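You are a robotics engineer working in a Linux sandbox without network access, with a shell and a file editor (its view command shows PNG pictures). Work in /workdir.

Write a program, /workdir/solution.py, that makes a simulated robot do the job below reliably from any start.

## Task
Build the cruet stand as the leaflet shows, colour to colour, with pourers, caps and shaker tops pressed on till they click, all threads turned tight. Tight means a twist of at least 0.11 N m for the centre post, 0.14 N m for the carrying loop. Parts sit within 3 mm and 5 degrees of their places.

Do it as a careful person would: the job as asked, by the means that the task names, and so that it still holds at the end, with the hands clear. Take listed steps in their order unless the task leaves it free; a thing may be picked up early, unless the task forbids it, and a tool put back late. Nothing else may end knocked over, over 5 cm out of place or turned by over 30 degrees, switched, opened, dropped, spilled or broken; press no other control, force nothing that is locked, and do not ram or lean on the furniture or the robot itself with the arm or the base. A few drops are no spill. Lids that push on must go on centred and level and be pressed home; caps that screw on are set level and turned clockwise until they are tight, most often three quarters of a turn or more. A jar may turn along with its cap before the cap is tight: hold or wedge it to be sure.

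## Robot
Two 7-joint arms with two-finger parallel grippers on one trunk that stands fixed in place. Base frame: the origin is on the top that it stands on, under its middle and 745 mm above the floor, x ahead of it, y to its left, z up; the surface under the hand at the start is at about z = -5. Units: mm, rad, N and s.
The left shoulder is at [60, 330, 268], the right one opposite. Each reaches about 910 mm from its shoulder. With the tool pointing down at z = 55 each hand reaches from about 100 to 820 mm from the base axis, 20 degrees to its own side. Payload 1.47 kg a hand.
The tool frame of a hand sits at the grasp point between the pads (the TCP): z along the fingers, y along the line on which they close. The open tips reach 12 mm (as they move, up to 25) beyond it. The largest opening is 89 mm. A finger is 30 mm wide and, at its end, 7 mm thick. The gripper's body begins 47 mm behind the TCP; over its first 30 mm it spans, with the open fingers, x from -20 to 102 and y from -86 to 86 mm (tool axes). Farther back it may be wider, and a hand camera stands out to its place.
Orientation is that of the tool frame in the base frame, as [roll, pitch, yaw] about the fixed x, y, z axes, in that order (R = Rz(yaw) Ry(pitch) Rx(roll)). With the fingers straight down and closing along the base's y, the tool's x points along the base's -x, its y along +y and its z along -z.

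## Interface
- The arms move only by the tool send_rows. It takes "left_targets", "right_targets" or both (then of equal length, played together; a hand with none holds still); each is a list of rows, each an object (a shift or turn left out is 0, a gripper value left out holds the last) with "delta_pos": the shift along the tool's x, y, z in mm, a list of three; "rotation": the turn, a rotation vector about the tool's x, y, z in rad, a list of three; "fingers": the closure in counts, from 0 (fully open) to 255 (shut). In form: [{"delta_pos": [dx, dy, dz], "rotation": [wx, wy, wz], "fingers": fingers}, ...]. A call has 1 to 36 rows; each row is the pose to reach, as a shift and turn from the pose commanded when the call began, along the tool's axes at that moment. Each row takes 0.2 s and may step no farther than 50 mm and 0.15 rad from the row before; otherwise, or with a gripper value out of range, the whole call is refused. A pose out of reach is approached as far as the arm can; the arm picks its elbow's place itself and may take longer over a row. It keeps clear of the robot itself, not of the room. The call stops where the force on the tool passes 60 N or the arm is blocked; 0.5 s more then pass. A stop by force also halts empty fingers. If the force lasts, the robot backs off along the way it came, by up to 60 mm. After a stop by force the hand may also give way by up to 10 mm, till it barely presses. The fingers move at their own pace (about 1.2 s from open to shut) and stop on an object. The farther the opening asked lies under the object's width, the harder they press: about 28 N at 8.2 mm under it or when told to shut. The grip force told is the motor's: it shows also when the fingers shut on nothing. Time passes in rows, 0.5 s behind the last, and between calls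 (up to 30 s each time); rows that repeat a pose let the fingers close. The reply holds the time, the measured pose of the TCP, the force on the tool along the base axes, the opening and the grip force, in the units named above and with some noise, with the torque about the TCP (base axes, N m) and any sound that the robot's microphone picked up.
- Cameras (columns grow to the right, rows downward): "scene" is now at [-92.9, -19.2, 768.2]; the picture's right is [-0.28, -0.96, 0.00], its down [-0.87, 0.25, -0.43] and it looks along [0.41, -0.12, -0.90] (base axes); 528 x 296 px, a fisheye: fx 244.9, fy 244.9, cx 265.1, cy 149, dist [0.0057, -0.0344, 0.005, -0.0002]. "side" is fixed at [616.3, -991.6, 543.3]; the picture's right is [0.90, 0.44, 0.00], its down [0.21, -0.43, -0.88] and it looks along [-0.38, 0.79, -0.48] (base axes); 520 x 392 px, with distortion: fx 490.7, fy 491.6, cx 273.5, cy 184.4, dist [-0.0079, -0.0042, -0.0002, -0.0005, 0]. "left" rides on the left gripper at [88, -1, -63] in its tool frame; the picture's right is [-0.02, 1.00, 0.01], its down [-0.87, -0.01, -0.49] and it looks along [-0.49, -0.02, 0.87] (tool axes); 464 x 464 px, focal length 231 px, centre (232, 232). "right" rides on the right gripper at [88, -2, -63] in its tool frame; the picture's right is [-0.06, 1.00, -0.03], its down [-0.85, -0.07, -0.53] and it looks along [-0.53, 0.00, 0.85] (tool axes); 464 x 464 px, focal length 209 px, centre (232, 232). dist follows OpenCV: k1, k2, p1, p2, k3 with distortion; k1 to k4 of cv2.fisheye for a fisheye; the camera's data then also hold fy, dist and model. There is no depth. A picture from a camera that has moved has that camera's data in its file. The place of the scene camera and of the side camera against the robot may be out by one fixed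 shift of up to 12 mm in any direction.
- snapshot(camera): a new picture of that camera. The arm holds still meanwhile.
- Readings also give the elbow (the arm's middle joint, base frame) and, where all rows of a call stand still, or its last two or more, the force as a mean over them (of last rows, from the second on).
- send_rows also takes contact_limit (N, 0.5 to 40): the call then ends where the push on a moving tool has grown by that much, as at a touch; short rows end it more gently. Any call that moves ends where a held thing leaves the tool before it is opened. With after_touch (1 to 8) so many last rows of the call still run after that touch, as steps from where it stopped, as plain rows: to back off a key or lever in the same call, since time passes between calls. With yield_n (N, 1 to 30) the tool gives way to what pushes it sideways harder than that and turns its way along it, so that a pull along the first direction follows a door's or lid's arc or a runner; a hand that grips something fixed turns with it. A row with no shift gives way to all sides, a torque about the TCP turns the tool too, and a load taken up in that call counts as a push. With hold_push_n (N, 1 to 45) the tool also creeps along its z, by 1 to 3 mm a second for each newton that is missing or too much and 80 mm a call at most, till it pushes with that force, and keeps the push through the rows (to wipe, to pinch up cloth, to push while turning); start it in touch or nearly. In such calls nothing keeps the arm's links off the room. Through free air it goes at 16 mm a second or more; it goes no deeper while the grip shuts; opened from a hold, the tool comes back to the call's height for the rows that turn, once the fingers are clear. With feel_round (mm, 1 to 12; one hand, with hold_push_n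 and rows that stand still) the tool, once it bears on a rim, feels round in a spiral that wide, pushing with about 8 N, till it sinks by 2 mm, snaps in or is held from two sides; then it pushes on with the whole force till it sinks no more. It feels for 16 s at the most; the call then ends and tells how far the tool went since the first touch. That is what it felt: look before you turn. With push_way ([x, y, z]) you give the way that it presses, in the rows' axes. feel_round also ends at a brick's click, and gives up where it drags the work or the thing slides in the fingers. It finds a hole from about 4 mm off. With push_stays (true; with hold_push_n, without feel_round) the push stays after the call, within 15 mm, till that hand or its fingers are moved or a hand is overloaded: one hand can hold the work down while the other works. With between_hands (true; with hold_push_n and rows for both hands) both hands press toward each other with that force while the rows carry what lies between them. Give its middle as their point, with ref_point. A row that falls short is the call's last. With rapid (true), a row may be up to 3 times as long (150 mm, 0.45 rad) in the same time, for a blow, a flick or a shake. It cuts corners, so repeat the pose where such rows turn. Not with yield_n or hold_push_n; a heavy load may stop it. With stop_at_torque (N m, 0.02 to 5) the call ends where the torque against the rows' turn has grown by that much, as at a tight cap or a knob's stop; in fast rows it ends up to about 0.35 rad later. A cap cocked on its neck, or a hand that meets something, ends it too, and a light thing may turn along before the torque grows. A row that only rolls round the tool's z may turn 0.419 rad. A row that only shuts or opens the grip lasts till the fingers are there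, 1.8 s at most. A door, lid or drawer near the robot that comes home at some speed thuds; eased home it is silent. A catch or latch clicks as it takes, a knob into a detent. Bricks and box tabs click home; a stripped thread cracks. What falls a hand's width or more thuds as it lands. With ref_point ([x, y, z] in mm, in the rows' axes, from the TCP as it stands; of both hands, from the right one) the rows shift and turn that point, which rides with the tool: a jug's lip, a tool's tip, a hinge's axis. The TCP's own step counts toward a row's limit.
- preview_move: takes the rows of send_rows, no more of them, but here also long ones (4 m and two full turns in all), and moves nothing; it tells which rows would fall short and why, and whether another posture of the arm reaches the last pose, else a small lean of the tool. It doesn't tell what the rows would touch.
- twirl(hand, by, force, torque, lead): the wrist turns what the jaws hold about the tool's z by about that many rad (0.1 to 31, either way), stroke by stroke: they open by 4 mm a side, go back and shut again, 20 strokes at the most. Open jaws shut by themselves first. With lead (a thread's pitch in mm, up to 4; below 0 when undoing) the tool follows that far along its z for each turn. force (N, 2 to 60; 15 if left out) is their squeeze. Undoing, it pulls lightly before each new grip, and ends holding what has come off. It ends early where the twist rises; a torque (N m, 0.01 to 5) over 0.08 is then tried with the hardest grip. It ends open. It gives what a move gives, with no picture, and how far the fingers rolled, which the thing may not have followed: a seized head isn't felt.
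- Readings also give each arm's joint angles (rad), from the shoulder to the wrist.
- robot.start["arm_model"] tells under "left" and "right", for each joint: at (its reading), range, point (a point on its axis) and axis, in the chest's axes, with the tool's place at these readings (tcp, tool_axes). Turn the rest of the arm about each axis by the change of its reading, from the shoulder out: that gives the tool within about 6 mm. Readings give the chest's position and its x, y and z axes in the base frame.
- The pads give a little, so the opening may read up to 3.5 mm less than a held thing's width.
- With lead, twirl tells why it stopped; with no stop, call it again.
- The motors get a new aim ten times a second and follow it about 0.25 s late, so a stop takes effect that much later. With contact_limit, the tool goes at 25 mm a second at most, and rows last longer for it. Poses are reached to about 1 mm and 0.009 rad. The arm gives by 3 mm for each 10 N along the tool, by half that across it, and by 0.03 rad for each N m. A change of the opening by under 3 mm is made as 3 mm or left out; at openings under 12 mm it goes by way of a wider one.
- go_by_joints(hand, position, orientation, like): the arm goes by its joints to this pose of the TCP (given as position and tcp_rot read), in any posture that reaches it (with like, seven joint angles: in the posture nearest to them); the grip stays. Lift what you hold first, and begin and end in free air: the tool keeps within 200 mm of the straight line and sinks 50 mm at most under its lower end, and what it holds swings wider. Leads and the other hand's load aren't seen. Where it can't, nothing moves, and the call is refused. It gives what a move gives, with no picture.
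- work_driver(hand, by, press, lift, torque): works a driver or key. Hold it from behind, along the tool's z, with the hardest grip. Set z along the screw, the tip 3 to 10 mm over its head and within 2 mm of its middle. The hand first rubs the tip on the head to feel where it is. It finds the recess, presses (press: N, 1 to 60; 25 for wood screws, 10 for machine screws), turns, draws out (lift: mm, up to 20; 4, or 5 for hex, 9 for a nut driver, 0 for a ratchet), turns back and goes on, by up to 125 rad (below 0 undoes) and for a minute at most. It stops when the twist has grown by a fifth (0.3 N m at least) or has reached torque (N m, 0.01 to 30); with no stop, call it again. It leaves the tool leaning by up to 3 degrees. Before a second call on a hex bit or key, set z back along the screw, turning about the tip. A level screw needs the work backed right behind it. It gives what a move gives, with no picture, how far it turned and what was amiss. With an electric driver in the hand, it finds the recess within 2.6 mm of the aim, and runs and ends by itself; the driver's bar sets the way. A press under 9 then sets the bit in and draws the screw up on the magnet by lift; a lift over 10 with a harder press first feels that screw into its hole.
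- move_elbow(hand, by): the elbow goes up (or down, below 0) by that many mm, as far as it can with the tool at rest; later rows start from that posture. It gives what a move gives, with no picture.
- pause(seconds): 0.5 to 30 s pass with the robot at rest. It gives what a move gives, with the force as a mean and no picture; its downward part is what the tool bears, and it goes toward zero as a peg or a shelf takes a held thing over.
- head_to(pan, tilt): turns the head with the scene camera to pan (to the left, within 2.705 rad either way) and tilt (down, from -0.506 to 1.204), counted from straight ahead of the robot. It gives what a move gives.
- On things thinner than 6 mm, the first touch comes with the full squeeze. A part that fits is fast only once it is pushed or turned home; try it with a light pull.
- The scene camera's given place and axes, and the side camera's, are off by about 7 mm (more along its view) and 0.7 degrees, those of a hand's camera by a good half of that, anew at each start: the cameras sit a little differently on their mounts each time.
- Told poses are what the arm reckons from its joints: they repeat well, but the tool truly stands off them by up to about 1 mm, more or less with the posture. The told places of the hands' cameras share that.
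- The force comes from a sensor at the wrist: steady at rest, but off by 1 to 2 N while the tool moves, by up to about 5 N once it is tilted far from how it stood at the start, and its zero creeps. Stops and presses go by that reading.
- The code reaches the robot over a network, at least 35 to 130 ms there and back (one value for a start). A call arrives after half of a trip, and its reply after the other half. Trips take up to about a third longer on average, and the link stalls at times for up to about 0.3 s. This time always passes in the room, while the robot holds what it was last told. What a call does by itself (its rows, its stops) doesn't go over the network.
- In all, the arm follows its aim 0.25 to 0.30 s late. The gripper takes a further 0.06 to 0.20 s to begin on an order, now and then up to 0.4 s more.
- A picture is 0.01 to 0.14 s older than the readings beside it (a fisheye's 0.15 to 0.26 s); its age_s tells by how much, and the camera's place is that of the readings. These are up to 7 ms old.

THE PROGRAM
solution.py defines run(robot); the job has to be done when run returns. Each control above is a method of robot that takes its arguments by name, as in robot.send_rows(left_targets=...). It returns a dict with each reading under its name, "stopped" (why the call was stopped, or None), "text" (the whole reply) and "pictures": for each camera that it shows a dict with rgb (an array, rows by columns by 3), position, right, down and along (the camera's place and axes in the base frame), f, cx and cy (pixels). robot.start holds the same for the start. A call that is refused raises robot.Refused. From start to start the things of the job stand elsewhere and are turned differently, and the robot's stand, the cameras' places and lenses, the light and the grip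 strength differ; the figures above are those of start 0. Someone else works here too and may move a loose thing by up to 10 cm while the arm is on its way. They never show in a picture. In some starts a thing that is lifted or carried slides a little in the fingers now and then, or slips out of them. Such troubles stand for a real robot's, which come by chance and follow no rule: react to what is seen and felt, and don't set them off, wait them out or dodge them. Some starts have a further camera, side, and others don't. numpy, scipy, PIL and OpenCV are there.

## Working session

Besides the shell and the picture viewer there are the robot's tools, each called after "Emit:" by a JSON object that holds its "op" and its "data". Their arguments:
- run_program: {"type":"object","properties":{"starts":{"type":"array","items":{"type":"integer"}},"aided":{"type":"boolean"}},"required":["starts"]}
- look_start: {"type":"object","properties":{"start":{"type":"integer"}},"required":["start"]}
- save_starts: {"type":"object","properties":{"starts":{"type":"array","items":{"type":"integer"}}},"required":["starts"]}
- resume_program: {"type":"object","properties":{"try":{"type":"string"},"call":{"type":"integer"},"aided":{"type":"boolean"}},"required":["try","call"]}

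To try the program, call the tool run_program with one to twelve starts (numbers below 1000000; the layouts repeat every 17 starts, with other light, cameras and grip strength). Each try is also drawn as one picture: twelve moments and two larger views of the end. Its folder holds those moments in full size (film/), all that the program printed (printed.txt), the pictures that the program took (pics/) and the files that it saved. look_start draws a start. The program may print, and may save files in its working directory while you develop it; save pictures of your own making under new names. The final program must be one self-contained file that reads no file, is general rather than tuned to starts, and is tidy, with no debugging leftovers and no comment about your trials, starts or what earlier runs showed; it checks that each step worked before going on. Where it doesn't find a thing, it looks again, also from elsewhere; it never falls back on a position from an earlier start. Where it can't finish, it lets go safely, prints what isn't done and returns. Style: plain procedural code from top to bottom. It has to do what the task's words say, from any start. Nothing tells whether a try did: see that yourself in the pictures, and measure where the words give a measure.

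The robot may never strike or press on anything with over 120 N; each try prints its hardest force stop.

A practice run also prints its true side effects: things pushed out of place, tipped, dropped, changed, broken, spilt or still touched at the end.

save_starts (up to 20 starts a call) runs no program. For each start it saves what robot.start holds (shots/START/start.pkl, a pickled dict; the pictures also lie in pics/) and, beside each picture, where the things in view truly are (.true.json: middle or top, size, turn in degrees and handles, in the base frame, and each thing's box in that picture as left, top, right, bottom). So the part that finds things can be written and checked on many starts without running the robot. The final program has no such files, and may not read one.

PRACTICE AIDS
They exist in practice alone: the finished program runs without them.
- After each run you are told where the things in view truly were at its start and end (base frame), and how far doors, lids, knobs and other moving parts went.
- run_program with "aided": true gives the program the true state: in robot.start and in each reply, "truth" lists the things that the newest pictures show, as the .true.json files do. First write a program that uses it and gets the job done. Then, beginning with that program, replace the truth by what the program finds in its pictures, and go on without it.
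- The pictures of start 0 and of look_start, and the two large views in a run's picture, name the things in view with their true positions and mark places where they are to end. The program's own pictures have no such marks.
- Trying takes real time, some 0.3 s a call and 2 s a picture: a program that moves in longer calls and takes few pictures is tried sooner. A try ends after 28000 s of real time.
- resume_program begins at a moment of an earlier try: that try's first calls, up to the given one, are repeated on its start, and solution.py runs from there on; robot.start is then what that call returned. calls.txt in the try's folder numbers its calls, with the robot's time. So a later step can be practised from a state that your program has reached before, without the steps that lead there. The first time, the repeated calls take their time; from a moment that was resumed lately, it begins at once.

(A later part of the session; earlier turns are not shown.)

Emit:
{"op": "run_program", "data": {"starts": [203,208,220,237,254,225], "aided": true}}

```text
start 203: the program ran to its end; ended at 231 s after 135 calls; force stops 0; side effects: none; picture: runs/053_start203/film.png
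truly, at the start (base frame, mm): ring plate middle [461.0, 69.0, 20.0], turned 46.0 degrees; wooden sleeve middle [311.0, -376.0, 51.0], turned 161.0 degrees; soy cruet middle [465.0, -487.0, 57.0], turned 105.0 degrees; vinegar cruet middle [315.0, -526.0, 57.0], turned -11.0 degrees; chilli cruet middle [354.0, 260.0, 57.0], turned 112.0 degrees; sesame cruet middle [317.0, 189.0, 57.0], turned 104.0 degrees; pepper shaker middle [440.0, -427.0, 45.0], turned -27.0 degrees; spice shaker middle [380.0, -485.0, 45.0], turned 44.0 degrees; centre post middle [344.0, -9.0, 78.0], turned 82.0 degrees; carrying loop middle [455.0, -220.0, 15.0], turned 63.0 degrees; black spout cap middle [162.0, 257.0, 7.0], turned 117.0 degrees; blue pourer middle [180.0, 51.0, 19.0], turned -96.0 degrees; blue spout cap middle [77.0, -562.0, 7.0], turned 88.0 degrees; red pourer middle [125.0, -522.0, 19.0], turned 140.0 degrees; red spout cap middle [246.0, -390.0, 16.0], turned -106.0 degrees; yellow pourer middle [121.0, 78.0, 11.0], turned 136.0 degrees
truly, at the end (base frame, mm): ring plate middle [461.0, 69.0, 20.0], turned 46.0 degrees; wooden sleeve middle [311.0, -376.0, 51.0], turned 161.0 degrees; soy cruet middle [465.0, -487.0, 57.0], turned 105.0 degrees; vinegar cruet middle [315.0, -526.0, 57.0], turned -11.0 degrees; chilli cruet middle [354.0, 260.0, 57.0], turned 112.0 degrees; sesame cruet middle [317.0, 189.0, 57.0], turned 104.0 degrees; pepper shaker middle [440.0, -427.0, 45.0], turned -27.0 degrees; spice shaker middle [380.0, -485.0, 45.0], turned 44.0 degrees; centre post middle [344.0, -9.0, 78.0], turned 82.0 degrees; carrying loop middle [455.0, -220.0, 15.0], turned 63.0 degrees; black pourer middle [186.0, -680.0, 10.0], turned 120.0 degrees; black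 spout cap middle [162.0, 257.0, 7.0], turned 117.0 degrees; blue pourer middle [180.0, 51.0, 19.0], turned -96.0 degrees; blue spout cap middle [77.0, -562.0, 7.0], turned 88.0 degrees; red pourer middle [125.0, -522.0, 19.0], turned 140.0 degrees; red spout cap middle [246.0, -390.0, 16.0], turned -106.0 degrees

start 208: the program ran to its end; ended at 163 s after 93 calls; force stops 0; side effects: none; picture: runs/053_start208/film.png
truly, at the start (base frame, mm): ring plate middle [505.0, 198.0, 13.0], turned -100.0 degrees; wooden sleeve middle [512.0, -247.0, 47.0], turned 76.0 degrees; soy cruet middle [519.0, -426.0, 54.0], turned 120.0 degrees; vinegar cruet middle [370.0, 258.0, 54.0], turned -82.0 degrees; chilli cruet middle [319.0, 117.0, 54.0], turned 40.0 degrees; sesame cruet middle [521.0, -606.0, 54.0], turned -12.0 degrees; pepper shaker middle [520.0, -324.0, 42.0], turned 175.0 degrees; spice shaker middle [445.0, -602.0, 42.0], turned -179.0 degrees; centre post middle [379.0, -24.0, 74.0], turned -117.0 degrees; carrying loop middle [493.0, -126.0, 12.0], turned 34.0 degrees; black pourer middle [133.0, -470.0, 7.0], turned 131.0 degrees; black spout cap middle [95.0, 111.0, 4.0], turned -32.0 degrees; blue pourer middle [146.0, -46.0, 7.0], turned 101.0 degrees; blue spout cap middle [195.0, -578.0, 12.0], turned 101.0 degrees; red pourer middle [205.0, -526.0, 15.0], turned 61.0 degrees; red spout cap middle [88.0, 225.0, 4.0], turned -96.0 degrees
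truly, at the end (base frame, mm): ring plate middle [505.0, 198.0, 13.0], turned -100.0 degrees; wooden sleeve middle [512.0, -247.0, 47.0], turned 76.0 degrees; soy cruet middle [519.0, -426.0, 54.0], turned 120.0 degrees; vinegar cruet middle [370.0, 258.0, 54.0], turned -82.0 degrees; chilli cruet middle [319.0, 117.0, 54.0], turned 40.0 degrees; sesame cruet middle [521.0, -606.0, 54.0], turned -12.0 degrees; pepper shaker middle [432.0, -302.0, 42.0], turned -173.0 degrees; spice shaker middle [445.0, -602.0, 42.0], turned -179.0 degrees; centre post middle [379.0, -24.0, 74.0], turned -117.0 degrees; carrying loop middle [493.0, -126.0, 12.0], turned 34.0 degrees; black pourer middle [133.0, -470.0, 7.0], turned 131.0 degrees; black spout cap middle [95.0, 111.0, 4.0], turned -32.0 degrees; blue pourer middle [146.0, -46.0, 7.0], turned 101.0 degrees; blue spout cap middle [195.0, -578.0, 12.0], turned 101.0 degrees; red pourer middle [205.0, -526.0, 15.0], turned 61.0 degrees; red spout cap middle [88.0, 225.0, 4.0], turned -96.0 degrees

start 220: the program ran to its end; ended at 265 s after 148 calls; force stops 0; side effects: none; picture: runs/053_start220/film.png
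truly, at the start (base frame, mm): ring plate middle [461.0, 69.0, 20.0], turned 46.0 degrees; wooden sleeve middle [311.0, -376.0, 51.0], turned 161.0 degrees; soy cruet middle [465.0, -487.0, 57.0], turned 105.0 degrees; vinegar cruet middle [315.0, -526.0, 57.0], turned -11.0 degrees; chilli cruet middle [354.0, 260.0, 57.0], turned 112.0 degrees; sesame cruet middle [317.0, 189.0, 57.0], turned 104.0 degrees; pepper shaker middle [440.0, -427.0, 45.0], turned -27.0 degrees; spice shaker middle [380.0, -485.0, 45.0], turned 44.0 degrees; centre post middle [344.0, -9.0, 78.0], turned 82.0 degrees; carrying loop middle [455.0, -220.0, 15.0], turned 63.0 degrees; black spout cap middle [165.0, 233.0, 7.0], turned 105.0 degrees; blue pourer middle [180.0, 51.0, 19.0], turned -97.0 degrees; blue spout cap middle [76.0, -569.0, 7.0], turned 95.0 degrees; red pourer middle [125.0, -522.0, 19.0], turned 139.0 degrees; red spout cap middle [246.0, -390.0, 16.0], turned -106.0 degrees; yellow pourer middle [121.0, 78.0, 11.0], turned 136.0 degrees
truly, at the end (base frame, mm): ring plate middle [461.0, 69.0, 20.0], turned 46.0 degrees; wooden sleeve middle [311.0, -376.0, 51.0], turned 161.0 degrees; soy cruet middle [465.0, -487.0, 57.0], turned 105.0 degrees; vinegar cruet middle [315.0, -526.0, 57.0], turned -11.0 degrees; chilli cruet middle [354.0, 260.0, 57.0], turned 112.0 degrees; sesame cruet middle [317.0, 189.0, 57.0], turned 104.0 degrees; pepper shaker middle [440.0, -427.0, 45.0], turned -27.0 degrees; spice shaker middle [380.0, -485.0, 45.0], turned 44.0 degrees; centre post middle [344.0, -9.0, 78.0], turned 82.0 degrees; carrying loop middle [455.0, -220.0, 15.0], turned 63.0 degrees; black pourer middle [183.0, -676.0, 10.0], turned 117.0 degrees; black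 spout cap middle [165.0, 233.0, 7.0], turned 105.0 degrees; blue pourer middle [180.0, 51.0, 19.0], turned -97.0 degrees; blue spout cap middle [76.0, -569.0, 7.0], turned 95.0 degrees; red pourer middle [125.0, -522.0, 19.0], turned 139.0 degrees; red spout cap middle [246.0, -390.0, 16.0], turned -106.0 degrees

start 237: the program ran to its end; ended at 199 s after 115 calls; force stops 0; side effects: none; picture: runs/053_start237/film.png
truly, at the start (base frame, mm): ring plate middle [461.0, 69.0, 20.0], turned 46.0 degrees; wooden sleeve middle [311.0, -376.0, 51.0], turned 161.0 degrees; soy cruet middle [465.0, -487.0, 57.0], turned 105.0 degrees; vinegar cruet middle [315.0, -526.0, 57.0], turned -11.0 degrees; chilli cruet middle [354.0, 260.0, 57.0], turned 112.0 degrees; sesame cruet middle [317.0, 189.0, 57.0], turned 104.0 degrees; pepper shaker middle [440.0, -427.0, 45.0], turned -27.0 degrees; spice shaker middle [380.0, -485.0, 45.0], turned 44.0 degrees; centre post middle [344.0, -9.0, 78.0], turned 82.0 degrees; carrying loop middle [455.0, -220.0, 15.0], turned 63.0 degrees; black spout cap middle [163.0, 230.0, 7.0], turned 114.0 degrees; blue pourer middle [180.0, 51.0, 19.0], turned -108.0 degrees; blue spout cap middle [72.0, -570.0, 7.0], turned 94.0 degrees; red pourer middle [125.0, -522.0, 19.0], turned 138.0 degrees; red spout cap middle [246.0, -390.0, 16.0], turned -127.0 degrees; yellow pourer middle [121.0, 78.0, 11.0], turned 136.0 degrees
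truly, at the end (base frame, mm): ring plate middle [461.0, 69.0, 20.0], turned 46.0 degrees; wooden sleeve middle [311.0, -376.0, 51.0], turned 161.0 degrees; soy cruet middle [465.0, -487.0, 57.0], turned 105.0 degrees; vinegar cruet middle [315.0, -526.0, 57.0], turned -11.0 degrees; chilli cruet middle [354.0, 260.0, 57.0], turned 112.0 degrees; sesame cruet middle [317.0, 189.0, 57.0], turned 104.0 degrees; pepper shaker middle [440.0, -427.0, 45.0], turned -27.0 degrees; spice shaker middle [380.0, -485.0, 45.0], turned 44.0 degrees; centre post middle [344.0, -9.0, 78.0], turned 82.0 degrees; carrying loop middle [455.0, -220.0, 15.0], turned 63.0 degrees; black pourer middle [189.0, -684.0, 10.0], turned 121.0 degrees; black spout cap middle [163.0, 230.0, 7.0], turned 114.0 degrees; blue pourer middle [180.0, 51.0, 19.0], turned -108.0 degrees; blue spout cap middle [72.0, -570.0, 7.0], turned 94.0 degrees; red pourer middle [125.0, -522.0, 19.0], turned 138.0 degrees; red spout cap middle [246.0, -390.0, 16.0], turned -127.0 degrees

start 254: the program ran to its end; ended at 208 s after 111 calls; force stops 0; side effects: none; picture: runs/053_start254/film.png
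truly, at the start (base frame, mm): ring plate middle [461.0, 69.0, 20.0], turned 46.0 degrees; wooden sleeve middle [311.0, -376.0, 51.0], turned 161.0 degrees; soy cruet middle [465.0, -487.0, 57.0], turned 105.0 degrees; vinegar cruet middle [315.0, -526.0, 57.0], turned -11.0 degrees; chilli cruet middle [354.0, 260.0, 57.0], turned 112.0 degrees; sesame cruet middle [317.0, 189.0, 57.0], turned 104.0 degrees; pepper shaker middle [440.0, -427.0, 45.0], turned -27.0 degrees; spice shaker middle [380.0, -485.0, 45.0], turned 44.0 degrees; centre post middle [344.0, -9.0, 78.0], turned 82.0 degrees; carrying loop middle [455.0, -220.0, 15.0], turned 63.0 degrees; black spout cap middle [157.0, 229.0, 7.0], turned 112.0 degrees; blue pourer middle [180.0, 51.0, 19.0], turned -104.0 degrees; blue spout cap middle [52.0, -550.0, 7.0], turned -80.0 degrees; red pourer middle [125.0, -522.0, 19.0], turned 141.0 degrees; red spout cap middle [246.0, -390.0, 16.0], turned -122.0 degrees; yellow pourer middle [121.0, 78.0, 11.0], turned 136.0 degrees
truly, at the end (base frame, mm): ring plate middle [461.0, 69.0, 20.0], turned 46.0 degrees; wooden sleeve middle [311.0, -376.0, 51.0], turned 161.0 degrees; soy cruet middle [465.0, -487.0, 57.0], turned 105.0 degrees; vinegar cruet middle [315.0, -526.0, 57.0], turned -11.0 degrees; chilli cruet middle [354.0, 260.0, 57.0], turned 112.0 degrees; sesame cruet middle [317.0, 189.0, 57.0], turned 104.0 degrees; pepper shaker middle [440.0, -427.0, 45.0], turned -27.0 degrees; spice shaker middle [380.0, -485.0, 45.0], turned 44.0 degrees; centre post middle [344.0, -9.0, 78.0], turned 82.0 degrees; carrying loop middle [455.0, -220.0, 15.0], turned 63.0 degrees; black pourer middle [158.0, -662.0, 10.0], turned -72.0 degrees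; black spout cap middle [157.0, 229.0, 7.0], turned 112.0 degrees; blue pourer middle [180.0, 51.0, 19.0], turned -104.0 degrees; blue spout cap middle [52.0, -550.0, 7.0], turned -80.0 degrees; red pourer middle [125.0, -522.0, 19.0], turned 141.0 degrees; red spout cap middle [246.0, -390.0, 16.0], turned -122.0 degrees

start 225: the program ran to its end; ended at 327 s after 189 calls; force stops 0; side effects: tea cloth was pushed out of place; picture: runs/053_start225/film.png
truly, at the start (base frame, mm): ring plate middle [505.0, 198.0, 13.0], turned -100.0 degrees; wooden sleeve middle [512.0, -247.0, 47.0], turned 76.0 degrees; soy cruet middle [519.0, -426.0, 54.0], turned 120.0 degrees; vinegar cruet middle [370.0, 258.0, 54.0], turned -82.0 degrees; chilli cruet middle [319.0, 117.0, 54.0], turned 40.0 degrees; sesame cruet middle [521.0, -606.0, 54.0], turned -12.0 degrees; pepper shaker middle [520.0, -324.0, 42.0], turned 175.0 degrees; spice shaker middle [445.0, -602.0, 42.0], turned -179.0 degrees; centre post middle [379.0, -24.0, 74.0], turned -117.0 degrees; carrying loop middle [493.0, -126.0, 12.0], turned 34.0 degrees; black pourer middle [133.0, -470.0, 7.0], turned 131.0 degrees; black spout cap middle [95.0, 111.0, 4.0], turned -32.0 degrees; blue pourer middle [146.0, -46.0, 7.0], turned 101.0 degrees; blue spout cap middle [195.0, -578.0, 12.0], turned 101.0 degrees; red pourer middle [205.0, -526.0, 15.0], turned 61.0 degrees; red spout cap middle [88.0, 225.0, 4.0], turned -96.0 degrees
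truly, at the end (base frame, mm): ring plate middle [505.0, 198.0, 13.0], turned -100.0 degrees; wooden sleeve middle [512.0, -247.0, 47.0], turned 76.0 degrees; soy cruet middle [519.0, -426.0, 54.0], turned 120.0 degrees; vinegar cruet middle [370.0, 258.0, 54.0], turned -82.0 degrees; chilli cruet middle [319.0, 117.0, 54.0], turned 40.0 degrees; sesame cruet middle [521.0, -606.0, 54.0], turned -12.0 degrees; pepper shaker middle [520.0, -324.0, 42.0], turned 175.0 degrees; spice shaker middle [445.0, -602.0, 42.0], turned -179.0 degrees; centre post middle [379.0, -24.0, 74.0], turned -117.0 degrees; carrying loop middle [493.0, -126.0, 12.0], turned 34.0 degrees; black pourer middle [133.0, -470.0, 7.0], turned 131.0 degrees; black spout cap middle [95.0, 111.0, 4.0], turned -32.0 degrees; blue pourer middle [146.0, -46.0, 7.0], turned 101.0 degrees; blue spout cap middle [195.0, -578.0, 12.0], turned 101.0 degrees; red pourer middle [205.0, -526.0, 15.0], turned 61.0 degrees; red spout cap middle [88.0, 225.0, 4.0], turned -96.0 degrees
```

```bash
cd /workdir/runs && for s in 208 225; do echo "##### $s"; grep -v "^\S* \S*    \. \|snap" 053_start$s/log.txt | cut -c1-190; done
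```

```text
##### 208
[7.6 5] base 3.11 [ 308. -152.   18.]
[7.6 6] calibrated [ 308.63 -155.39   18.86] 0.04 0.76 [0. 0. 0. 0. 0. 0.] [ 0.16 -0.75  2.07  0.13  0.43  0.28]
[38.9 31] calibrated [ 315.81 -156.37   19.26] -0.72 0.71 [ 1.13 -3.4   4.13  1.42 -0.49 -2.44] [-2.28 -4.62  0.61 -0.39 -1.48  2.58]
[58.2 53] calibrated [ 315.83 -156.36   19.29] -0.79 0.71 [ 0.79 -3.85  4.38  1.1  -0.32 -1.96] [-1.86 -4.57  0.4  -0.44 -1.76  2.48]
[58.2 53] pale [ -62.  -614.    -6.6] [  66.  -542.    -6.6]
[58.2 53] leaflet 0
[58.2 87] found plate 0.6 [505.46 197.87  10.69] [0. 0. 1.] [0.53, 0.17, 0.16]
[58.2 89] found orange shaker 0.59 [ 522.33 -606.24    2.69] [0. 0. 1.] [0.56, 0.36, 0.22, 0.19, 0.14]
[58.2 92] found green shaker 0.49 [ 520.35 -323.91    2.69] [0. 0. 1.] [0.31, 0.22, 0.19, 0.15, 0.11]
[58.2 94] found black cruet 0.62 [ 518.9  -425.3     2.69] [0. 0. 1.] [0.22, 0.22, 0.21, 0.21, 0.07]
[58.2 113] found yellow cruet 0.26 [ 446.49 -601.72    2.69] [0. 0. 1.] [0.22, 0.21, 0.14, 0.12, 0.12]
[58.2 116] found blue cruet 0.52 [369.74 256.95   2.69] [0. 0. 1.] [0.22, 0.22, 0.08, 0.07, 0.06]
[58.2 119] found red cruet 0.54 [318.81 116.44   2.69] [0. 0. 1.] [0.48, 0.19, 0.07, 0.06, 0.05]
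[58.2 125] found orange top 0.47 [ 353.55 -403.33   15.69] [ 0.  0. -1.] [0.44, 0.34, 0.31]
[58.2 131] found green top 0.74 [325.85  34.76   2.69] [0. 0. 1.] [0.66, 0.36, 0.34]
[58.2 136] found black cap 0.73 [ 84.89 117.45   4.19] [ 0.85 -0.52  0.  ] [0.48, 0.34, 0.32]
[58.2 142] found yellow cap 0.59 [ 284.17 -340.59   12.19] [-0.68  0.74  0.  ] [0.29, 0.23, 0.22]
[58.2 148] found blue cap 0.65 [ 196.   -578.44    2.69] [0. 0. 1.] [0.63, 0.55, 0.31]
[58.2 153] found red cap 0.65 [ 89.03 237.29   4.19] [-0.08 -1.    0.  ] [0.4, 0.34, 0.33]
[58.2 161] found black pourer 0.43 [ 121.46 -455.06    6.99] [ 0.64 -0.77  0.  ] [0.35, 0.27, 0.24]
[58.2 169] found yellow pourer 0.46 [295.72 317.21   6.99] [-0.08 -1.    0.  ] [0.3, 0.22, 0.14]
[58.2 177] found blue pourer 0.4 [141.42 -27.63   6.99] [ 0.25 -0.97  0.  ] [0.27, 0.22, 0.18]
[58.2 182] found red pourer 0.39 [ 219.74 -513.85   14.99] [-0.75 -0.66  0.  ] [0.23, 0.22, 0.19]
[58.2 186] found loop 0.5 [ 477.76 -102.06   17.92] [ 0.54 -0.81 -0.24] [0.28, 0.27, 0.25]
[58.2 187] found post 0.5 [378.67 -24.41   2.69] [0. 0. 1.] [0.32, 0.29, 0.26]
[58.2 188] found sleeve 0.68 [ 512.11 -246.78    2.69] [0. 0. 1.] [0.38, 0.34, 0.28]
[58.2 194] found yellow cruet 0.26 [ 446.49 -601.72    2.69] [0. 0. 1.] [0.14, 0.12, 0.12, 0.1, 0.1]
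[102.7 224] calibrated [ 315.74 -156.38   19.55] -0.84 0.66 [ 0.26 -3.45  3.8   1.27  0.06 -1.86] [-2.07 -4.06  0.18 -0.23 -1.65  2.45]
[102.7 224] === probe orange shaker [ 522.33 -606.24   67.69]
[110.5 232] measured orange shaker 0.0 0.41 0.0 [ 520.4  -606.36    3.67] [-0. -0.  1.] [-1.96 -0.16  0.98] [25, 26]
[110.5 232] measured True
[110.5 232] === result orange shaker [ 520.37 -606.4    68.67]
[110.5 232] === probe yellow cruet [ 446.49 -601.72   72.69]
[118.0 242] measured yellow cruet 0.0 0.21 0.0 [ 445.34 -601.83    1.47] [0. 0. 1.] [-1.1  -0.04 -1.22] [27, 28]
[118.0 242] measured False
[128.4 253] again yellow cruet 0.4 0.21 [ 445.29 -601.72    2.95]
[128.4 253] again yellow cruet 0.4 0.11 [ 289.88 -720.25   14.95]
[128.4 253] again yellow cruet 0.4 0.11 [ 464.56 -606.64   22.95]
[149.2 272] again yellow cruet 0.0 0.43 [ 432.9  -301.73    2.95]
[156.2 280] measured yellow cruet 0.0 0.39 0.0 [ 433.44 -301.79    1.45] [-0. -0.  1.] [ 0.53 -0.17 -1.5 ] [40, 41]
[156.2 280] again True
[156.2 280] === result yellow cruet [ 433.43 -301.9    71.45]
[156.2 280] === probe black pourer [ 131.   -466.63    6.99]
[162.8 285] measured black pourer 0.0 0.64 0.0 [ 120.58 -454.95    7.09] [ 0.66 -0.75 -0.03] [-0.55  0.4  -0.34] [42, 43]
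[162.8 285] measured True
[162.8 285] === result black pourer [ 130.45 -466.23    6.65]
##### 225
[0.0 0] no route left [-1.66 -1.38  0.69  2.12  0.84  2.15  2.19] [-0.   -0.56 -0.    1.91 -0.    1.8  -1.5 ]
[1.7 1] no route left [-1.66 -1.38  0.69  2.12  0.84  2.15  2.19] [-0.   -0.56 -0.    1.91 -0.    1.8  -1.5 ]
[6.5 5] base 3.5 [ 316. -156.   18.]
[6.5 5] calibrated [ 316.16 -161.48   18.37] -0.85 0.74 [0. 0. 0. 0. 0. 0.] [-0.01 -0.2   1.03  1.42 -0.18 -0.08]
[8.6 6] no route left [-1.66 -1.38  0.69  2.12  0.84  2.15  2.19] [0.88 0.23 0.13 1.9  0.13 0.95 1.99]
[8.6 7] no route left [-1.66 -1.38  0.69  2.12  0.84  2.15  2.19] [0.62 0.06 0.18 2.02 0.39 1.   1.65]
[8.6 7] no route left [-1.66 -1.38  0.69  2.12  0.84  2.15  2.19] [0.56 0.07 0.09 2.11 0.66 1.   1.32]
[8.6 7] no route left [-1.66 -1.38  0.69  2.12  0.84  2.15  2.19] [ 1.02  0.28  0.09  1.39 -0.13  1.48  1.65]
[8.6 8] no route left [-1.66 -1.38  0.69  2.12  0.84  2.15  2.19] [ 0.64  0.45  0.45  1.6  -0.07  1.21  1.08]
[8.6 8] no route left [-1.66 -1.38  0.69  2.12  0.84  2.15  2.19] [ 0.32 -0.61  0.1   2.79  1.02  0.91  1.34]
[8.6 8] no route left [-1.66 -1.38  0.69  2.12  0.84  2.15  2.19] [ 0.95  0.18  0.15  1.96 -0.04  0.9   0.07]
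[8.6 9] no route left [-1.66 -1.38  0.69  2.12  0.84  2.15  2.19] [ 0.61  0.21  0.53  1.78 -0.13  1.09  0.13]
[8.6 9] no route left [-1.66 -1.38  0.69  2.12  0.84  2.15  2.19] [ 1.    0.66  0.15  1.05 -0.08  1.59  0.08]
[8.6 9] no route left [-1.66 -1.38  0.69  2.12  0.84  2.15  2.19] [0.92 0.5  0.15 1.47 0.01 1.31 0.54]
[8.6 10] no route left [-1.66 -1.38  0.69  2.12  0.84  2.15  2.19] [ 1.    0.21  0.14  1.93 -0.11  0.93  0.67]
[8.6 10] no route left [-1.66 -1.38  0.69  2.12  0.84  2.15  2.19] [ 0.96  0.53  0.17  1.41 -0.08  1.35  0.09]
[8.6 10] no route left [-1.66 -1.38  0.69  2.12  0.84  2.15  2.19] [ 0.98  0.51  0.2   1.45 -0.16  1.33 -0.36]
[8.6 11] no route left [-1.66 -1.38  0.69  2.12  0.84  2.15  2.19] [ 1.07 -0.13  0.16  1.99 -0.24  1.03  0.81]
[8.6 11] no route left [-1.66 -1.38  0.69  2.12  0.84  2.15  2.19] [ 0.81  0.28  0.36  1.42 -0.19  1.43  1.17]
[8.6 11] no route left [-1.66 -1.38  0.69  2.12  0.84  2.15  2.19] [ 0.45 -0.    0.05  2.    0.74  1.27 -1.87]
[8.6 12] no route left [-1.66 -1.38  0.69  2.12  0.84  2.15  2.19] [ 0.95  0.31  0.07  1.75  0.09  1.08 -1.64]
[8.6 12] no route left [-1.66 -1.38  0.69  2.12  0.84  2.15  2.19] [0.93 0.16 0.12 2.   0.07 0.85 2.57]
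[8.6 12] no route left [-1.66 -1.38  0.69  2.12  0.84  2.15  2.19] [ 0.79 -0.55  0.46  2.83  0.65  0.14 -0.39]
[8.6 13] no route left [-1.66 -1.38  0.69  2.12  0.84  2.15  2.19] [ 1.   -0.17  0.1   2.26 -0.    0.71  0.05]
[8.6 13] no route left [-1.66 -1.38  0.69  2.12  0.84  2.15  2.19] [ 1.07 -0.09  0.16  2.14 -0.28  0.84  0.87]
[8.6 13] no route left [-1.66 -1.38  0.69  2.12  0.84  2.15  2.19] [ 0.97  0.2   0.11  1.71  0.03  1.15 -0.5 ]
[8.6 14] no route left [-1.66 -1.38  0.69  2.12  0.84  2.15  2.19] [ 0.97  0.23  0.18  1.65 -0.14  1.22  1.19]
[8.6 14] no route left [-1.66 -1.38  0.69  2.12  0.84  2.15  2.19] [ 0.93  0.64  0.13  1.05 -0.    1.59  0.52]
[8.6 15] no route left [-1.66 -1.38  0.69  2.12  0.84  2.15  2.19] [0.65 0.37 0.13 1.54 0.3  1.34 1.22]
[8.6 15] no route left [-1.66 -1.38  0.69  2.12  0.84  2.15  2.19] [0.58 0.44 0.12 1.25 0.28 1.58 1.2 ]
[8.6 15] no route left [-1.66 -1.38  0.69  2.12  0.84  2.15  2.19] [0.5  0.52 0.16 1.43 0.43 1.44 1.07]
[8.6 16] no route left [-1.66 -1.38  0.69  2.12  0.84  2.15  2.19] [ 0.81  0.13  0.07  2.03  0.41  0.9  -1.46]
[8.6 16] no route left [-1.66 -1.38  0.69  2.12  0.84  2.15  2.19] [ 0.97  0.24  0.07  1.82  0.08  1.04 -1.09]
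[8.6 16] no route left [-1.66 -1.38  0.69  2.12  0.84  2.15  2.19] [ 0.9  -0.04  0.07  2.27  0.33  0.64 -0.83]
[8.6 17] no route left [-1.66 -1.38  0.69  2.12  0.84  2.15  2.19] [ 0.85 -0.16  0.09  1.93  0.24  1.09 -0.71]
[8.6 17] no route left [-1.66 -1.38  0.69  2.12  0.84  2.15  2.19] [ 1.03  0.3   0.07  1.29  0.02  1.46 -0.47]
[8.6 17] no route left [-1.66 -1.38  0.69  2.12  0.84  2.15  2.19] [ 0.76  0.34  0.1   1.25  0.31  1.62 -1.76]
[8.6 17] no route left [-1.66 -1.38  0.69  2.12  0.84  2.15  2.19] [ 1.08 -0.13  0.16  1.9  -0.23  1.12  0.79]
[8.6 18] no route left [-1.66 -1.38  0.69  2.12  0.84  2.15  2.19] [ 1.01  0.3   0.1   1.29 -0.08  1.47  0.59]
[8.6 18] no route left [-1.66 -1.38  0.69  2.12  0.84  2.15  2.19] [ 1.12 -0.01  0.08  1.97 -0.11  1.06 -2.42]
[8.6 19] no route left [-1.66 -1.38  0.69  2.12  0.84  2.15  2.19] [ 1.11  0.24  0.08  1.87 -0.19  0.98 -1.86]
[8.6 19] no route left [-1.66 -1.38  0.69  2.12  0.84  2.15  2.19] [ 0.96  0.39  0.08  1.64  0.06  1.17 -2.13]
[8.6 19] no route left [-1.66 -1.38  0.69  2.12  0.84  2.15  2.19] [ 1.16  0.16  0.08  1.82 -0.17  1.12 -1.83]
[8.6 20] no route left [-1.66 -1.38  0.69  2.12  0.84  2.15  2.19] [ 1.02  0.27  0.07  1.39  0.08  1.47 -1.54]
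[8.6 20] no route left [-1.66 -1.38  0.69  2.12  0.84  2.15  2.19] [ 0.95  0.44  0.28  1.57 -0.25  1.25 -0.8 ]
[8.6 20] no route left [-1.66 -1.38  0.69  2.12  0.84  2.15  2.19] [-0.   -0.52  1.03  2.39  0.66  0.76  2.71]
[8.6 21] no route left [-1.66 -1.38  0.69  2.12  0.84  2.15  2.19] [ 1.08  0.4   0.08  1.62 -0.12  1.18  2.26]
[8.6 21] no route left [-1.66 -1.38  0.69  2.12  0.84  2.15  2.19] [0.62 0.06 0.18 2.02 0.39 1.   1.65]
[8.6 21] no route left [-1.66 -1.38  0.69  2.12  0.84  2.15  2.19] [0.56 0.07 0.09 2.11 0.66 1.   1.32]
[8.6 22] no route left [-1.66 -1.38  0.69  2.12  0.84  2.15  2.19] [-0.   -0.56 -0.    1.91 -0.    1.8   2.  ]
[25.9 30] no route left [-1.7  -1.24  0.63  1.92  0.78  2.22  2.21] [-0.   -0.56 -0.    1.91 -0.    1.8   2.  ]
[25.9 30] no route left [-1.7  -1.24  0.63  1.92  0.78  2.22  2.21] [-0.   -0.56 -0.    1.91 -0.    1.8   2.  ]
[25.9 31] no route left [-1.7  -1.24  0.63  1.92  0.78  2.22  2.21] [-0.   -0.56 -0.    1.91 -0.    1.8   2.  ]
[25.9 31] no route left [-1.7  -1.24  0.63  1.92  0.78  2.22  2.21] [-0.   -0.56 -0.    1.91 -0.    1.8   2.  ]
[25.9 31] no route left [-1.7  -1.24  0.63  1.92  0.78  2.22  2.21] [-0.   -0.56 -0.    1.91 -0.    1.8   2.  ]
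[25.9 32] calibrated [ 316.03 -161.75   19.32] -0.85 0.72 [0. 0. 0. 0. 0. 0.] [-0.01 -0.08  0.2   1.36 -0.13 -0.05]
[25.9 32] no route left [-1.7  -1.24  0.63  1.92  0.78  2.22  2.21] [-0.   -0.56 -0.    1.91 -0.    1.8   2.  ]
[25.9 32] no route left [-1.7  -1.24  0.63  1.92  0.78  2.22  2.21] [ 0.94  0.84  0.22  1.01 -0.21  0.96  0.1 ]
[25.9 32] no route left [-1.7  -1.24  0.63  1.92  0.78  2.22  2.21] [ 0.93  0.99  0.09  0.72  0.13  1.15 -0.64]
[25.9 33] no route left [-1.7  -1.24  0.63  1.92  0.78  2.22  2.21] [ 1.17  1.01 -0.03  0.68 -0.19  1.17  0.68]
[25.9 33] no route left [-1.7  -1.24  0.63  1.92  0.78  2.22  2.21] [ 0.98  0.88  0.19  0.74 -0.17  1.19  0.07]
[25.9 34] no route left [-1.7  -1.24  0.63  1.92  0.78  2.22  2.21] [ 1.01  0.3   0.05  1.95 -0.08  0.19  0.08]
[25.9 34] no route left [-1.7  -1.24  0.63  1.92  0.78  2.22  2.21] [ 1.03  0.47  0.29  1.61 -0.93  0.74  1.34]
[57.8 61] calibrated [ 314.88 -157.71   14.74] -1.41 0.7 [-2.69  1.66  3.9  -1.54 -0.66  0.84] [-0.92  0.08  7.39  1.36  0.24  2.25]
[57.8 61] pale [ -86.  -606.    -6.6] [  10.  -550.    -6.6]
[57.8 61] leaflet 0
[57.8 80] found plate 0.59 [503.75 198.04   6.14] [0. 0. 1.] [0.57, 0.24, 0.22]
[57.8 81] found orange shaker 0.62 [ 443.09 -603.28   -1.86] [0. 0. 1.] [0.28, 0.24, 0.16, 0.12, 0.1]
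[57.8 91] found green shaker 0.35 [ 518.57 -429.05   -1.86] [0. 0. 1.] [0.28, 0.27, 0.24, 0.13, 0.12]
[57.8 92] found black cruet 0.55 [ 518.57 -429.05   -1.86] [0. 0. 1.] [0.3, 0.2, 0.18, 0.1, 0.09]
[57.8 102] found yellow cruet 0.3 [ 518.78 -608.68   -1.86] [0. 0. 1.] [0.2, 0.19, 0.15, 0.14, 0.13]
[57.8 104] found blue cruet 0.5 [371.07 258.59  -1.86] [0. 0. 1.] [0.3, 0.18, 0.15, 0.1, 0.08]
[57.8 105] found red cruet 0.46 [319.64 117.46  -1.86] [0. 0. 1.] [0.3, 0.15, 0.1, 0.08, 0.07]
[57.8 108] found orange top 0.7 [ 347.56 -403.72   -1.86] [0. 0. 1.] [0.61, 0.33, 0.31]
[57.8 111] found green top 0.68 [325.85  34.41  -1.86] [0. 0. 1.] [0.59, 0.21, 0.13]
[57.8 114] found black cap 0.74 [ 86.85 118.5   -0.36] [ 0.85 -0.52  0.  ] [0.58, 0.49, 0.41]
[57.8 116] found yellow cap 0.59 [ 282.58 -340.4     7.64] [-0.68  0.74  0.  ] [0.3, 0.22, 0.2]
[57.8 119] found blue cap 0.64 [ 192.78 -577.35   -1.86] [0. 0. 1.] [0.62, 0.5, 0.39]
[57.8 121] found red cap 0.64 [ 91.06 239.59  -0.36] [-0.08 -1.    0.  ] [0.35, 0.3, 0.15]
[57.8 126] found black pourer 0.32 [ 323.13 -748.52    2.44] [0.55 0.84 0.  ] [0.3, 0.3, 0.28]
[57.8 130] found yellow pourer 0.4 [297.47 318.54   2.44] [-0.08 -1.    0.  ] [0.28, 0.27, 0.22]
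[57.8 133] found blue pourer 0.42 [142.17 -25.6    2.44] [ 0.14 -0.99  0.  ] [0.33, 0.31, 0.3]
[57.8 138] found red pourer 0.36 [ 217.18 -514.19   10.44] [-0.75 -0.66  0.  ] [0.28, 0.23, 0.12]
[57.8 144] found loop 0.57 [ 475.03 -100.52   13.37] [ 0.54 -0.81 -0.24] [0.39, 0.35, 0.34]
[57.8 146] found post 0.57 [376.85 -24.16  -1.86] [0. 0. 1.] [0.34, 0.29, 0.28]
[57.8 148] found sleeve 0.62 [ 510.18 -250.26   -1.86] [0. 0. 1.] [0.4, 0.29, 0.27]
[57.8 157] found green shaker 0.24 [ 519.98 -608.68   -1.86] [0. 0. 1.] [0.13, 0.12, 0.12, 0.11, 0.1]
[57.8 167] found yellow cruet 0.13 [437.81 189.24  18.14] [0.05 1.   0.  ] [0.12, 0.12, 0.1, 0.1, 0.1]
[57.8 172] found black pourer 0.32 [ 323.13 -748.52    2.44] [0.55 0.84 0.  ] [0.3, 0.3, 0.26]
[57.8 176] found red pourer 0.36 [ 217.18 -514.19   10.44] [-0.75 -0.66  0.  ] [0.28, 0.1, 0.1]
[102.9 207] calibrated [ 315.26 -157.49   21.93] -0.94 0.54 [-3.79  6.18 -4.31  1.04 -0.55 -0.35] [ 0.49  5.38  1.66  1.64 -0.13  0.15]
[102.9 207] === probe orange shaker [ 443.09 -603.28   63.14]
[108.8 212] measured orange shaker 0.0 0.56 0.0 [ 445.   -601.65    4.87] [0. 0. 1.] [1.91 1.69 6.73] [14, 15]
[108.8 212] measured True
[108.8 212] === result orange shaker [ 445.   -601.59   69.87]
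[108.8 212] === probe yellow cruet [441.14 259.16  18.14]
[115.7 221] measured yellow cruet 0.0 0.06 0.0 [375.   266.55  26.48] [1.   0.02 0.  ] [3.86 8.46 8.35] [16, 17]
[115.7 221] measured False
[126.7 233] again yellow cruet 0.4 0.12 [374.92 279.43  25.33]
[126.7 233] again yellow cruet 0.4 0.1 [489.42 208.41  25.33]
[126.7 233] again yellow cruet 0.4 0.09 [410.92 315.43  17.33]
[148.1 255] again yellow cruet 0.0 0.39 [ 519.34 -325.6     5.33]
[158.9 268] measured yellow cruet 0.0 0.16 0.0 [ 519.74 -324.4     3.77] [-0.  0.  1.] [ 0.38  1.32 -1.56] [29, 30]
[158.9 268] again yellow cruet 0.0 0.2 [ 343.29 -710.35   17.33]
[158.9 268] again yellow cruet 0.0 0.14 [ 596.49 -357.9    25.33]
[183.2 291] again yellow cruet 0.6 0.21 [ 519.4  -323.3     5.33]
[183.2 291] again yellow cruet 0.6 0.15 [ 522.55 -339.55    5.33]
[183.2 291] again yellow cruet 0.6 0.12 [ 358.79 -650.43   17.33]
[205.4 313] again yellow cruet -0.6 0.16 [676.19  86.53  17.33]
[213.5 327] measured yellow cruet 0.0 0.13 0.0 [674.35  37.69  17.83] [-1.    0.02  0.  ] [-12.23 -10.92   0.52] [47, 48]
[213.5 327] again yellow cruet -0.6 0.13 [ 524.48 -584.68    5.33]
[213.5 327] again yellow cruet -0.6 0.12 [ 520.37 -332.49    5.33]
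[213.5 327] again False
[213.5 327] === result yellow cruet False
[213.5 327] === probe black pourer [ 331.34 -735.96    2.44]
[228.0 350] measured black pourer 0.0 0.02 0.0 [ 332.93 -733.48    3.17] [-0.85 -0.12  0.51] [-11.23   0.69   8.31] [49, 50, 51]
[228.0 350] measured False
[239.8 368] again black pourer 0.4 0.26 [ 324.95 -762.89    9.63]
[247.3 385] measured black pourer 0.0 0.03 0.0 [ 332.02 -773.27   10.29] [ 1.   -0.02 -0.  ] [ 7.88 -5.76  0.64] [55, 56, 57]
[247.3 385] again black pourer 0.4 0.24 [ 454.11 -630.33    2.45]
[254.0 399] measured black pourer 0.0 0.18 0.0 [ 444.13 -608.5   -12.74] [ 0.07 -0.05  1.  ] [ 2.79 16.3  -8.22] [58, 59]
[254.0 399] again black pourer 0.4 0.2 [ 357.9  -714.38   17.52]
[271.5 413] again black pourer 1.0 0.34 [ 328.61 -721.47    2.45]
[278.6 433] measured black pourer 0.0 0.02 0.0 [ 323.05 -719.77    1.94] [ 0.48 -0.69  0.54] [-10.34  -4.57  -0.46] [65, 66, 67]
[278.6 433] again black pourer 1.0 0.34 [ 289.94 -827.04    2.45]
[289.9 457] measured black pourer 0.0 0.02 0.0 [ 280.07 -809.08   11.22] [0.96 0.26 0.04] [12.11 11.66  1.39] [68, 69, 70]
[289.9 457] again black pourer 1.0 0.27 [ 314.98 -709.01    9.63]
[297.0 478] measured black pourer 0.0 0.04 0.0 [ 346.17 -728.7     3.08] [-0.45  0.73  0.52] [ 12.6  -17.99   1.22] [71, 72, 73]
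[319.0 499] again black pourer 0.0 0.46 [ 121.33 -454.61    9.63]
[327.1 506] measured black pourer 0.0 0.63 0.0 [ 120.16 -454.88    9.33] [ 0.65 -0.76 -0.03] [-0.99 -0.11 -0.77] [82, 83]
[327.1 506] again True
[327.1 506] === result black pourer [ 129.88 -466.3     8.86]
```

```bash
cd /workdir/runs && for s in 203 220 237 254; do echo "##### $s"; grep "black pourer\|pale\|again\|black cap" 053_start$s/log.txt | cut -c1-190; done
```

```text
##### 203
[61.8 111] found black cap 0.53 [170.62 262.14   7.43] [-0.88 -0.48  0.  ] [0.33, 0.31, 0.31]
[61.8 137] found black pourer 0.28 [385.23 280.6   11.06] [-0.42 -0.73  0.53] [0.22, 0.19, 0.19]
[61.8 189] found black pourer 0.28 [385.23 280.6   11.06] [-0.42 -0.73  0.53] [0.22, 0.19, 0.19]
[118.5 235] === probe black pourer [378.87 269.61  19.03]
[122.8 243] measured black pourer 0.0 0.25 0.0 [362.18 289.61  -1.66] [ 0.86 -0.2   0.47] [ -3.81  16.97 -13.63] [29, 30]
[134.2 253] again black pourer 0.4 0.26 [372.61 260.94  18.33]
[138.6 261] measured black pourer 0.0 0.25 0.0 [361.05 288.05  -5.8 ] [ 0.79 -0.21  0.57] [-2.91 11.15 -8.55] [34, 35]
[138.6 261] again black pourer 0.4 0.24 [350.   191.45  26.33]
[148.8 273] measured black pourer 0.0 0.05 0.0 [347.65 195.97  11.75] [-0.87  0.38  0.32] [-10.04  -1.97  -2.76] [36, 37]
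[148.8 273] again black pourer 0.4 0.22 [342.92 216.67  11.26]
[172.8 294] again black pourer 0.0 0.26 [ 285.35 -767.73    3.26]
[180.0 303] measured black pourer 0.0 0.13 0.0 [ 282.07 -777.11   13.43] [-0.36  0.93  0.02] [-13.19  -7.3    2.43] [46, 47]
[180.0 303] again black pourer 0.0 0.25 [65.74 19.02 -1.87]
[193.8 315] measured black pourer 0.0 0.17 0.0 [69.18 14.82 21.19] [-0.47  0.73 -0.51] [-3.56  6.68  0.47] [48, 49]
[193.8 315] again black pourer 0.0 0.24 [ 298.44 -749.56   18.33]
[219.7 338] again black pourer 0.6 0.41 [ 536.08 -328.61   18.33]
[230.6 350] measured black pourer 0.0 0.4 0.0 [ 552.   -330.61   28.57] [ 0.7  -0.59 -0.39] [13.29 -9.42 11.34] [58, 59]
[230.6 350] again True
[230.6 350] === result black pourer [ 562.55 -339.5    22.68]
##### 220
[61.6 108] found black cap 0.64 [153.56 229.15   8.27] [0.95 0.32 0.  ] [0.26, 0.25, 0.24]
[61.6 134] found black pourer 0.31 [ 198.56 -667.29   11.07] [-0.88 -0.48  0.  ] [0.23, 0.19, 0.19]
[61.6 188] found black pourer 0.31 [ 198.56 -667.29   11.07] [-0.88 -0.48  0.  ] [0.23, 0.19, 0.19]
[121.1 231] === probe black pourer [ 185.37 -674.43   11.07]
[127.5 238] measured black pourer 0.0 0.04 0.0 [ 183.35 -661.94    2.3 ] [-0.29 -0.73  0.62] [-6.44  1.54  0.48] [29, 30]
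[139.1 248] again black pourer 0.4 0.34 [ 198.56 -668.49   11.06]
[143.5 256] measured black pourer 0.0 0.23 0.0 [ 200.66 -668.64   22.61] [-0.75 -0.34 -0.57] [4.1  1.92 2.94] [34, 35]
[143.5 256] again black pourer 0.4 0.26 [ 199.27 -665.66   18.96]
[143.5 256] again black pourer 0.4 0.19 [ 185.25 -683.74    3.88]
[167.3 277] again black pourer 0.0 0.38 [ 198.4  -668.44   11.06]
[175.8 288] measured black pourer 0.0 0.13 0.0 [ 176.24 -679.03   11.36] [0.46 0.89 0.02] [-2.05  9.85  0.63] [44, 45]
[175.8 288] again black pourer 0.0 0.29 [ 197.5  -664.83   18.96]
[175.8 288] again black pourer 0.0 0.21 [ 179.86 -668.13    3.88]
[202.8 311] again black pourer 0.6 0.35 [ 199.6  -668.44   11.06]
[202.8 311] again black pourer 0.6 0.31 [ 196.59 -663.41   18.96]
[202.8 311] again black pourer 0.6 0.28 [  27.4  -275.     18.96]
[223.0 338] measured black pourer 0.0 0.19 0.0 [  -0.47 -283.34    7.29] [0.72 0.69 0.06] [-3.82  1.3  -3.7 ] [54, 55]
[243.5 356] again black pourer -0.6 0.4 [646.53  17.16  18.96]
[253.6 367] measured black pourer 0.0 0.07 0.0 [676.29  22.82  19.  ] [-0.72 -0.44 -0.53] [ 8.46 -9.07 -0.98] [64, 65]
[253.6 367] again black pourer -0.6 0.36 [665.87  36.21  11.06]
[253.6 367] again black pourer -0.6 0.3 [134.34 269.05  -1.24]
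[265.2 377] measured black pourer 0.0 0.23 0.0 [147.99 269.35  19.14] [-0.72  0.52 -0.46] [ 2.8   8.06 -1.48] [66, 67]
[265.2 377] again False
[265.2 377] === result black pourer False
##### 237
[64.7 56] pale [ -86.  -622.    -6.6] [  -6.  -566.    -6.6]
[64.7 116] found black cap 0.71 [152.22 226.08   7.63] [0.95 0.32 0.  ] [0.4, 0.36, 0.32]
[64.7 142] found black pourer 0.25 [ 201.41 -673.45   18.33] [-0.6  -0.65 -0.47] [0.24, 0.23, 0.19]
[64.7 192] found black pourer 0.25 [ 201.41 -673.45   18.33] [-0.6  -0.65 -0.47] [0.24, 0.23, 0.19]
[122.9 233] === probe black pourer [ 192.42 -683.21   11.33]
[133.2 256] measured black pourer 0.0 0.01 0.0 [ 205.39 -712.08   12.3 ] [-0.12  0.99 -0.04] [ 11.21 -13.98   0.4 ] [29, 30, 31]
[144.1 275] again black pourer 0.4 0.17 [ 262.58 -678.18   10.54]
[144.1 275] again black pourer 0.4 0.16 [ 149.56 -706.5     3.36]
[144.1 275] again black pourer 0.4 0.13 [ 160.4  -713.78    3.36]
[155.4 286] again black pourer 1.0 0.23 [ 146.48 -719.13   10.54]
[163.9 311] measured black pourer 0.0 0.03 0.0 [ 164.55 -705.57    2.99] [ 0.12 -0.86  0.49] [ 10.25 -10.93  -0.13] [40, 41, 42]
[163.9 311] again black pourer 1.0 0.19 [  75.53 -714.76    3.36]
[163.9 311] again black pourer 1.0 0.18 [ 162.03 -712.96   -1.76]
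[187.5 333] again black pourer 0.0 0.34 [ 205.39 -676.04   10.54]
[199.1 353] measured black pourer 0.0 0.33 0.0 [ 205.29 -674.87   11.23] [-0.86 -0.51 -0.05] [ 0.18  0.7  -0.03] [51, 52, 53]
[199.1 353] again True
[199.1 353] === result black pourer [ 192.38 -682.48   10.51]
##### 254
[67.1 63] pale [ -54.  -614.    -6.6] [  -6.  -574.    -6.6]
[67.1 132] found black cap 0.73 [145.84 225.23   7.89] [0.95 0.32 0.  ] [0.33, 0.31, 0.28]
[67.1 158] found black pourer 0.39 [ 201.02 -673.87   10.69] [-0.88 -0.48  0.  ] [0.28, 0.2, 0.19]
[126.7 229] === probe black pourer [ 187.83 -681.01   10.69]
[136.9 253] measured black pourer 0.0 0.03 0.0 [ 173.64 -672.02   19.13] [ 0.88  0.13 -0.46] [-1.02 10.87  1.5 ] [29, 30, 31]
[149.2 274] again black pourer 0.4 0.28 [ 231.33 -739.58    3.56]
[157.6 293] measured black pourer 0.0 0.02 0.0 [ 218.49 -748.97   11.59] [-0.25  0.97 -0.07] [-11.46  16.73  -0.96] [35, 36, 37]
[157.6 293] again black pourer 0.4 0.23 [ 151.27 -704.28    3.56]
[168.5 319] measured black pourer 0.0 0.3 0.0 [ 179.58 -665.84   10.34] [-0.95 -0.31  0.03] [16.5  21.32 -0.76] [38, 39, 40]
[168.5 319] again black pourer 0.4 0.18 [ 155.92 -712.24   18.63]
[183.6 343] again black pourer 1.0 0.32 [ 144.96 -720.16   10.74]
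[195.1 371] measured black pourer 0.0 0.03 0.0 [ 160.08 -713.24    9.12] [-0.99  0.16  0.04] [14.22  3.64 -0.94] [46, 47, 48]
[195.1 371] again black pourer 1.0 0.27 [ 180.29 -667.23   10.74]
[208.0 407] measured black pourer 0.0 0.41 0.0 [ 176.72 -656.24   11.01] [-0.95 -0.32 -0.  ] [-3.34 10.24  0.24] [49, 50, 51]
[208.0 407] again True
[208.0 407] === result black pourer [ 162.52 -661.08   10.98]
```

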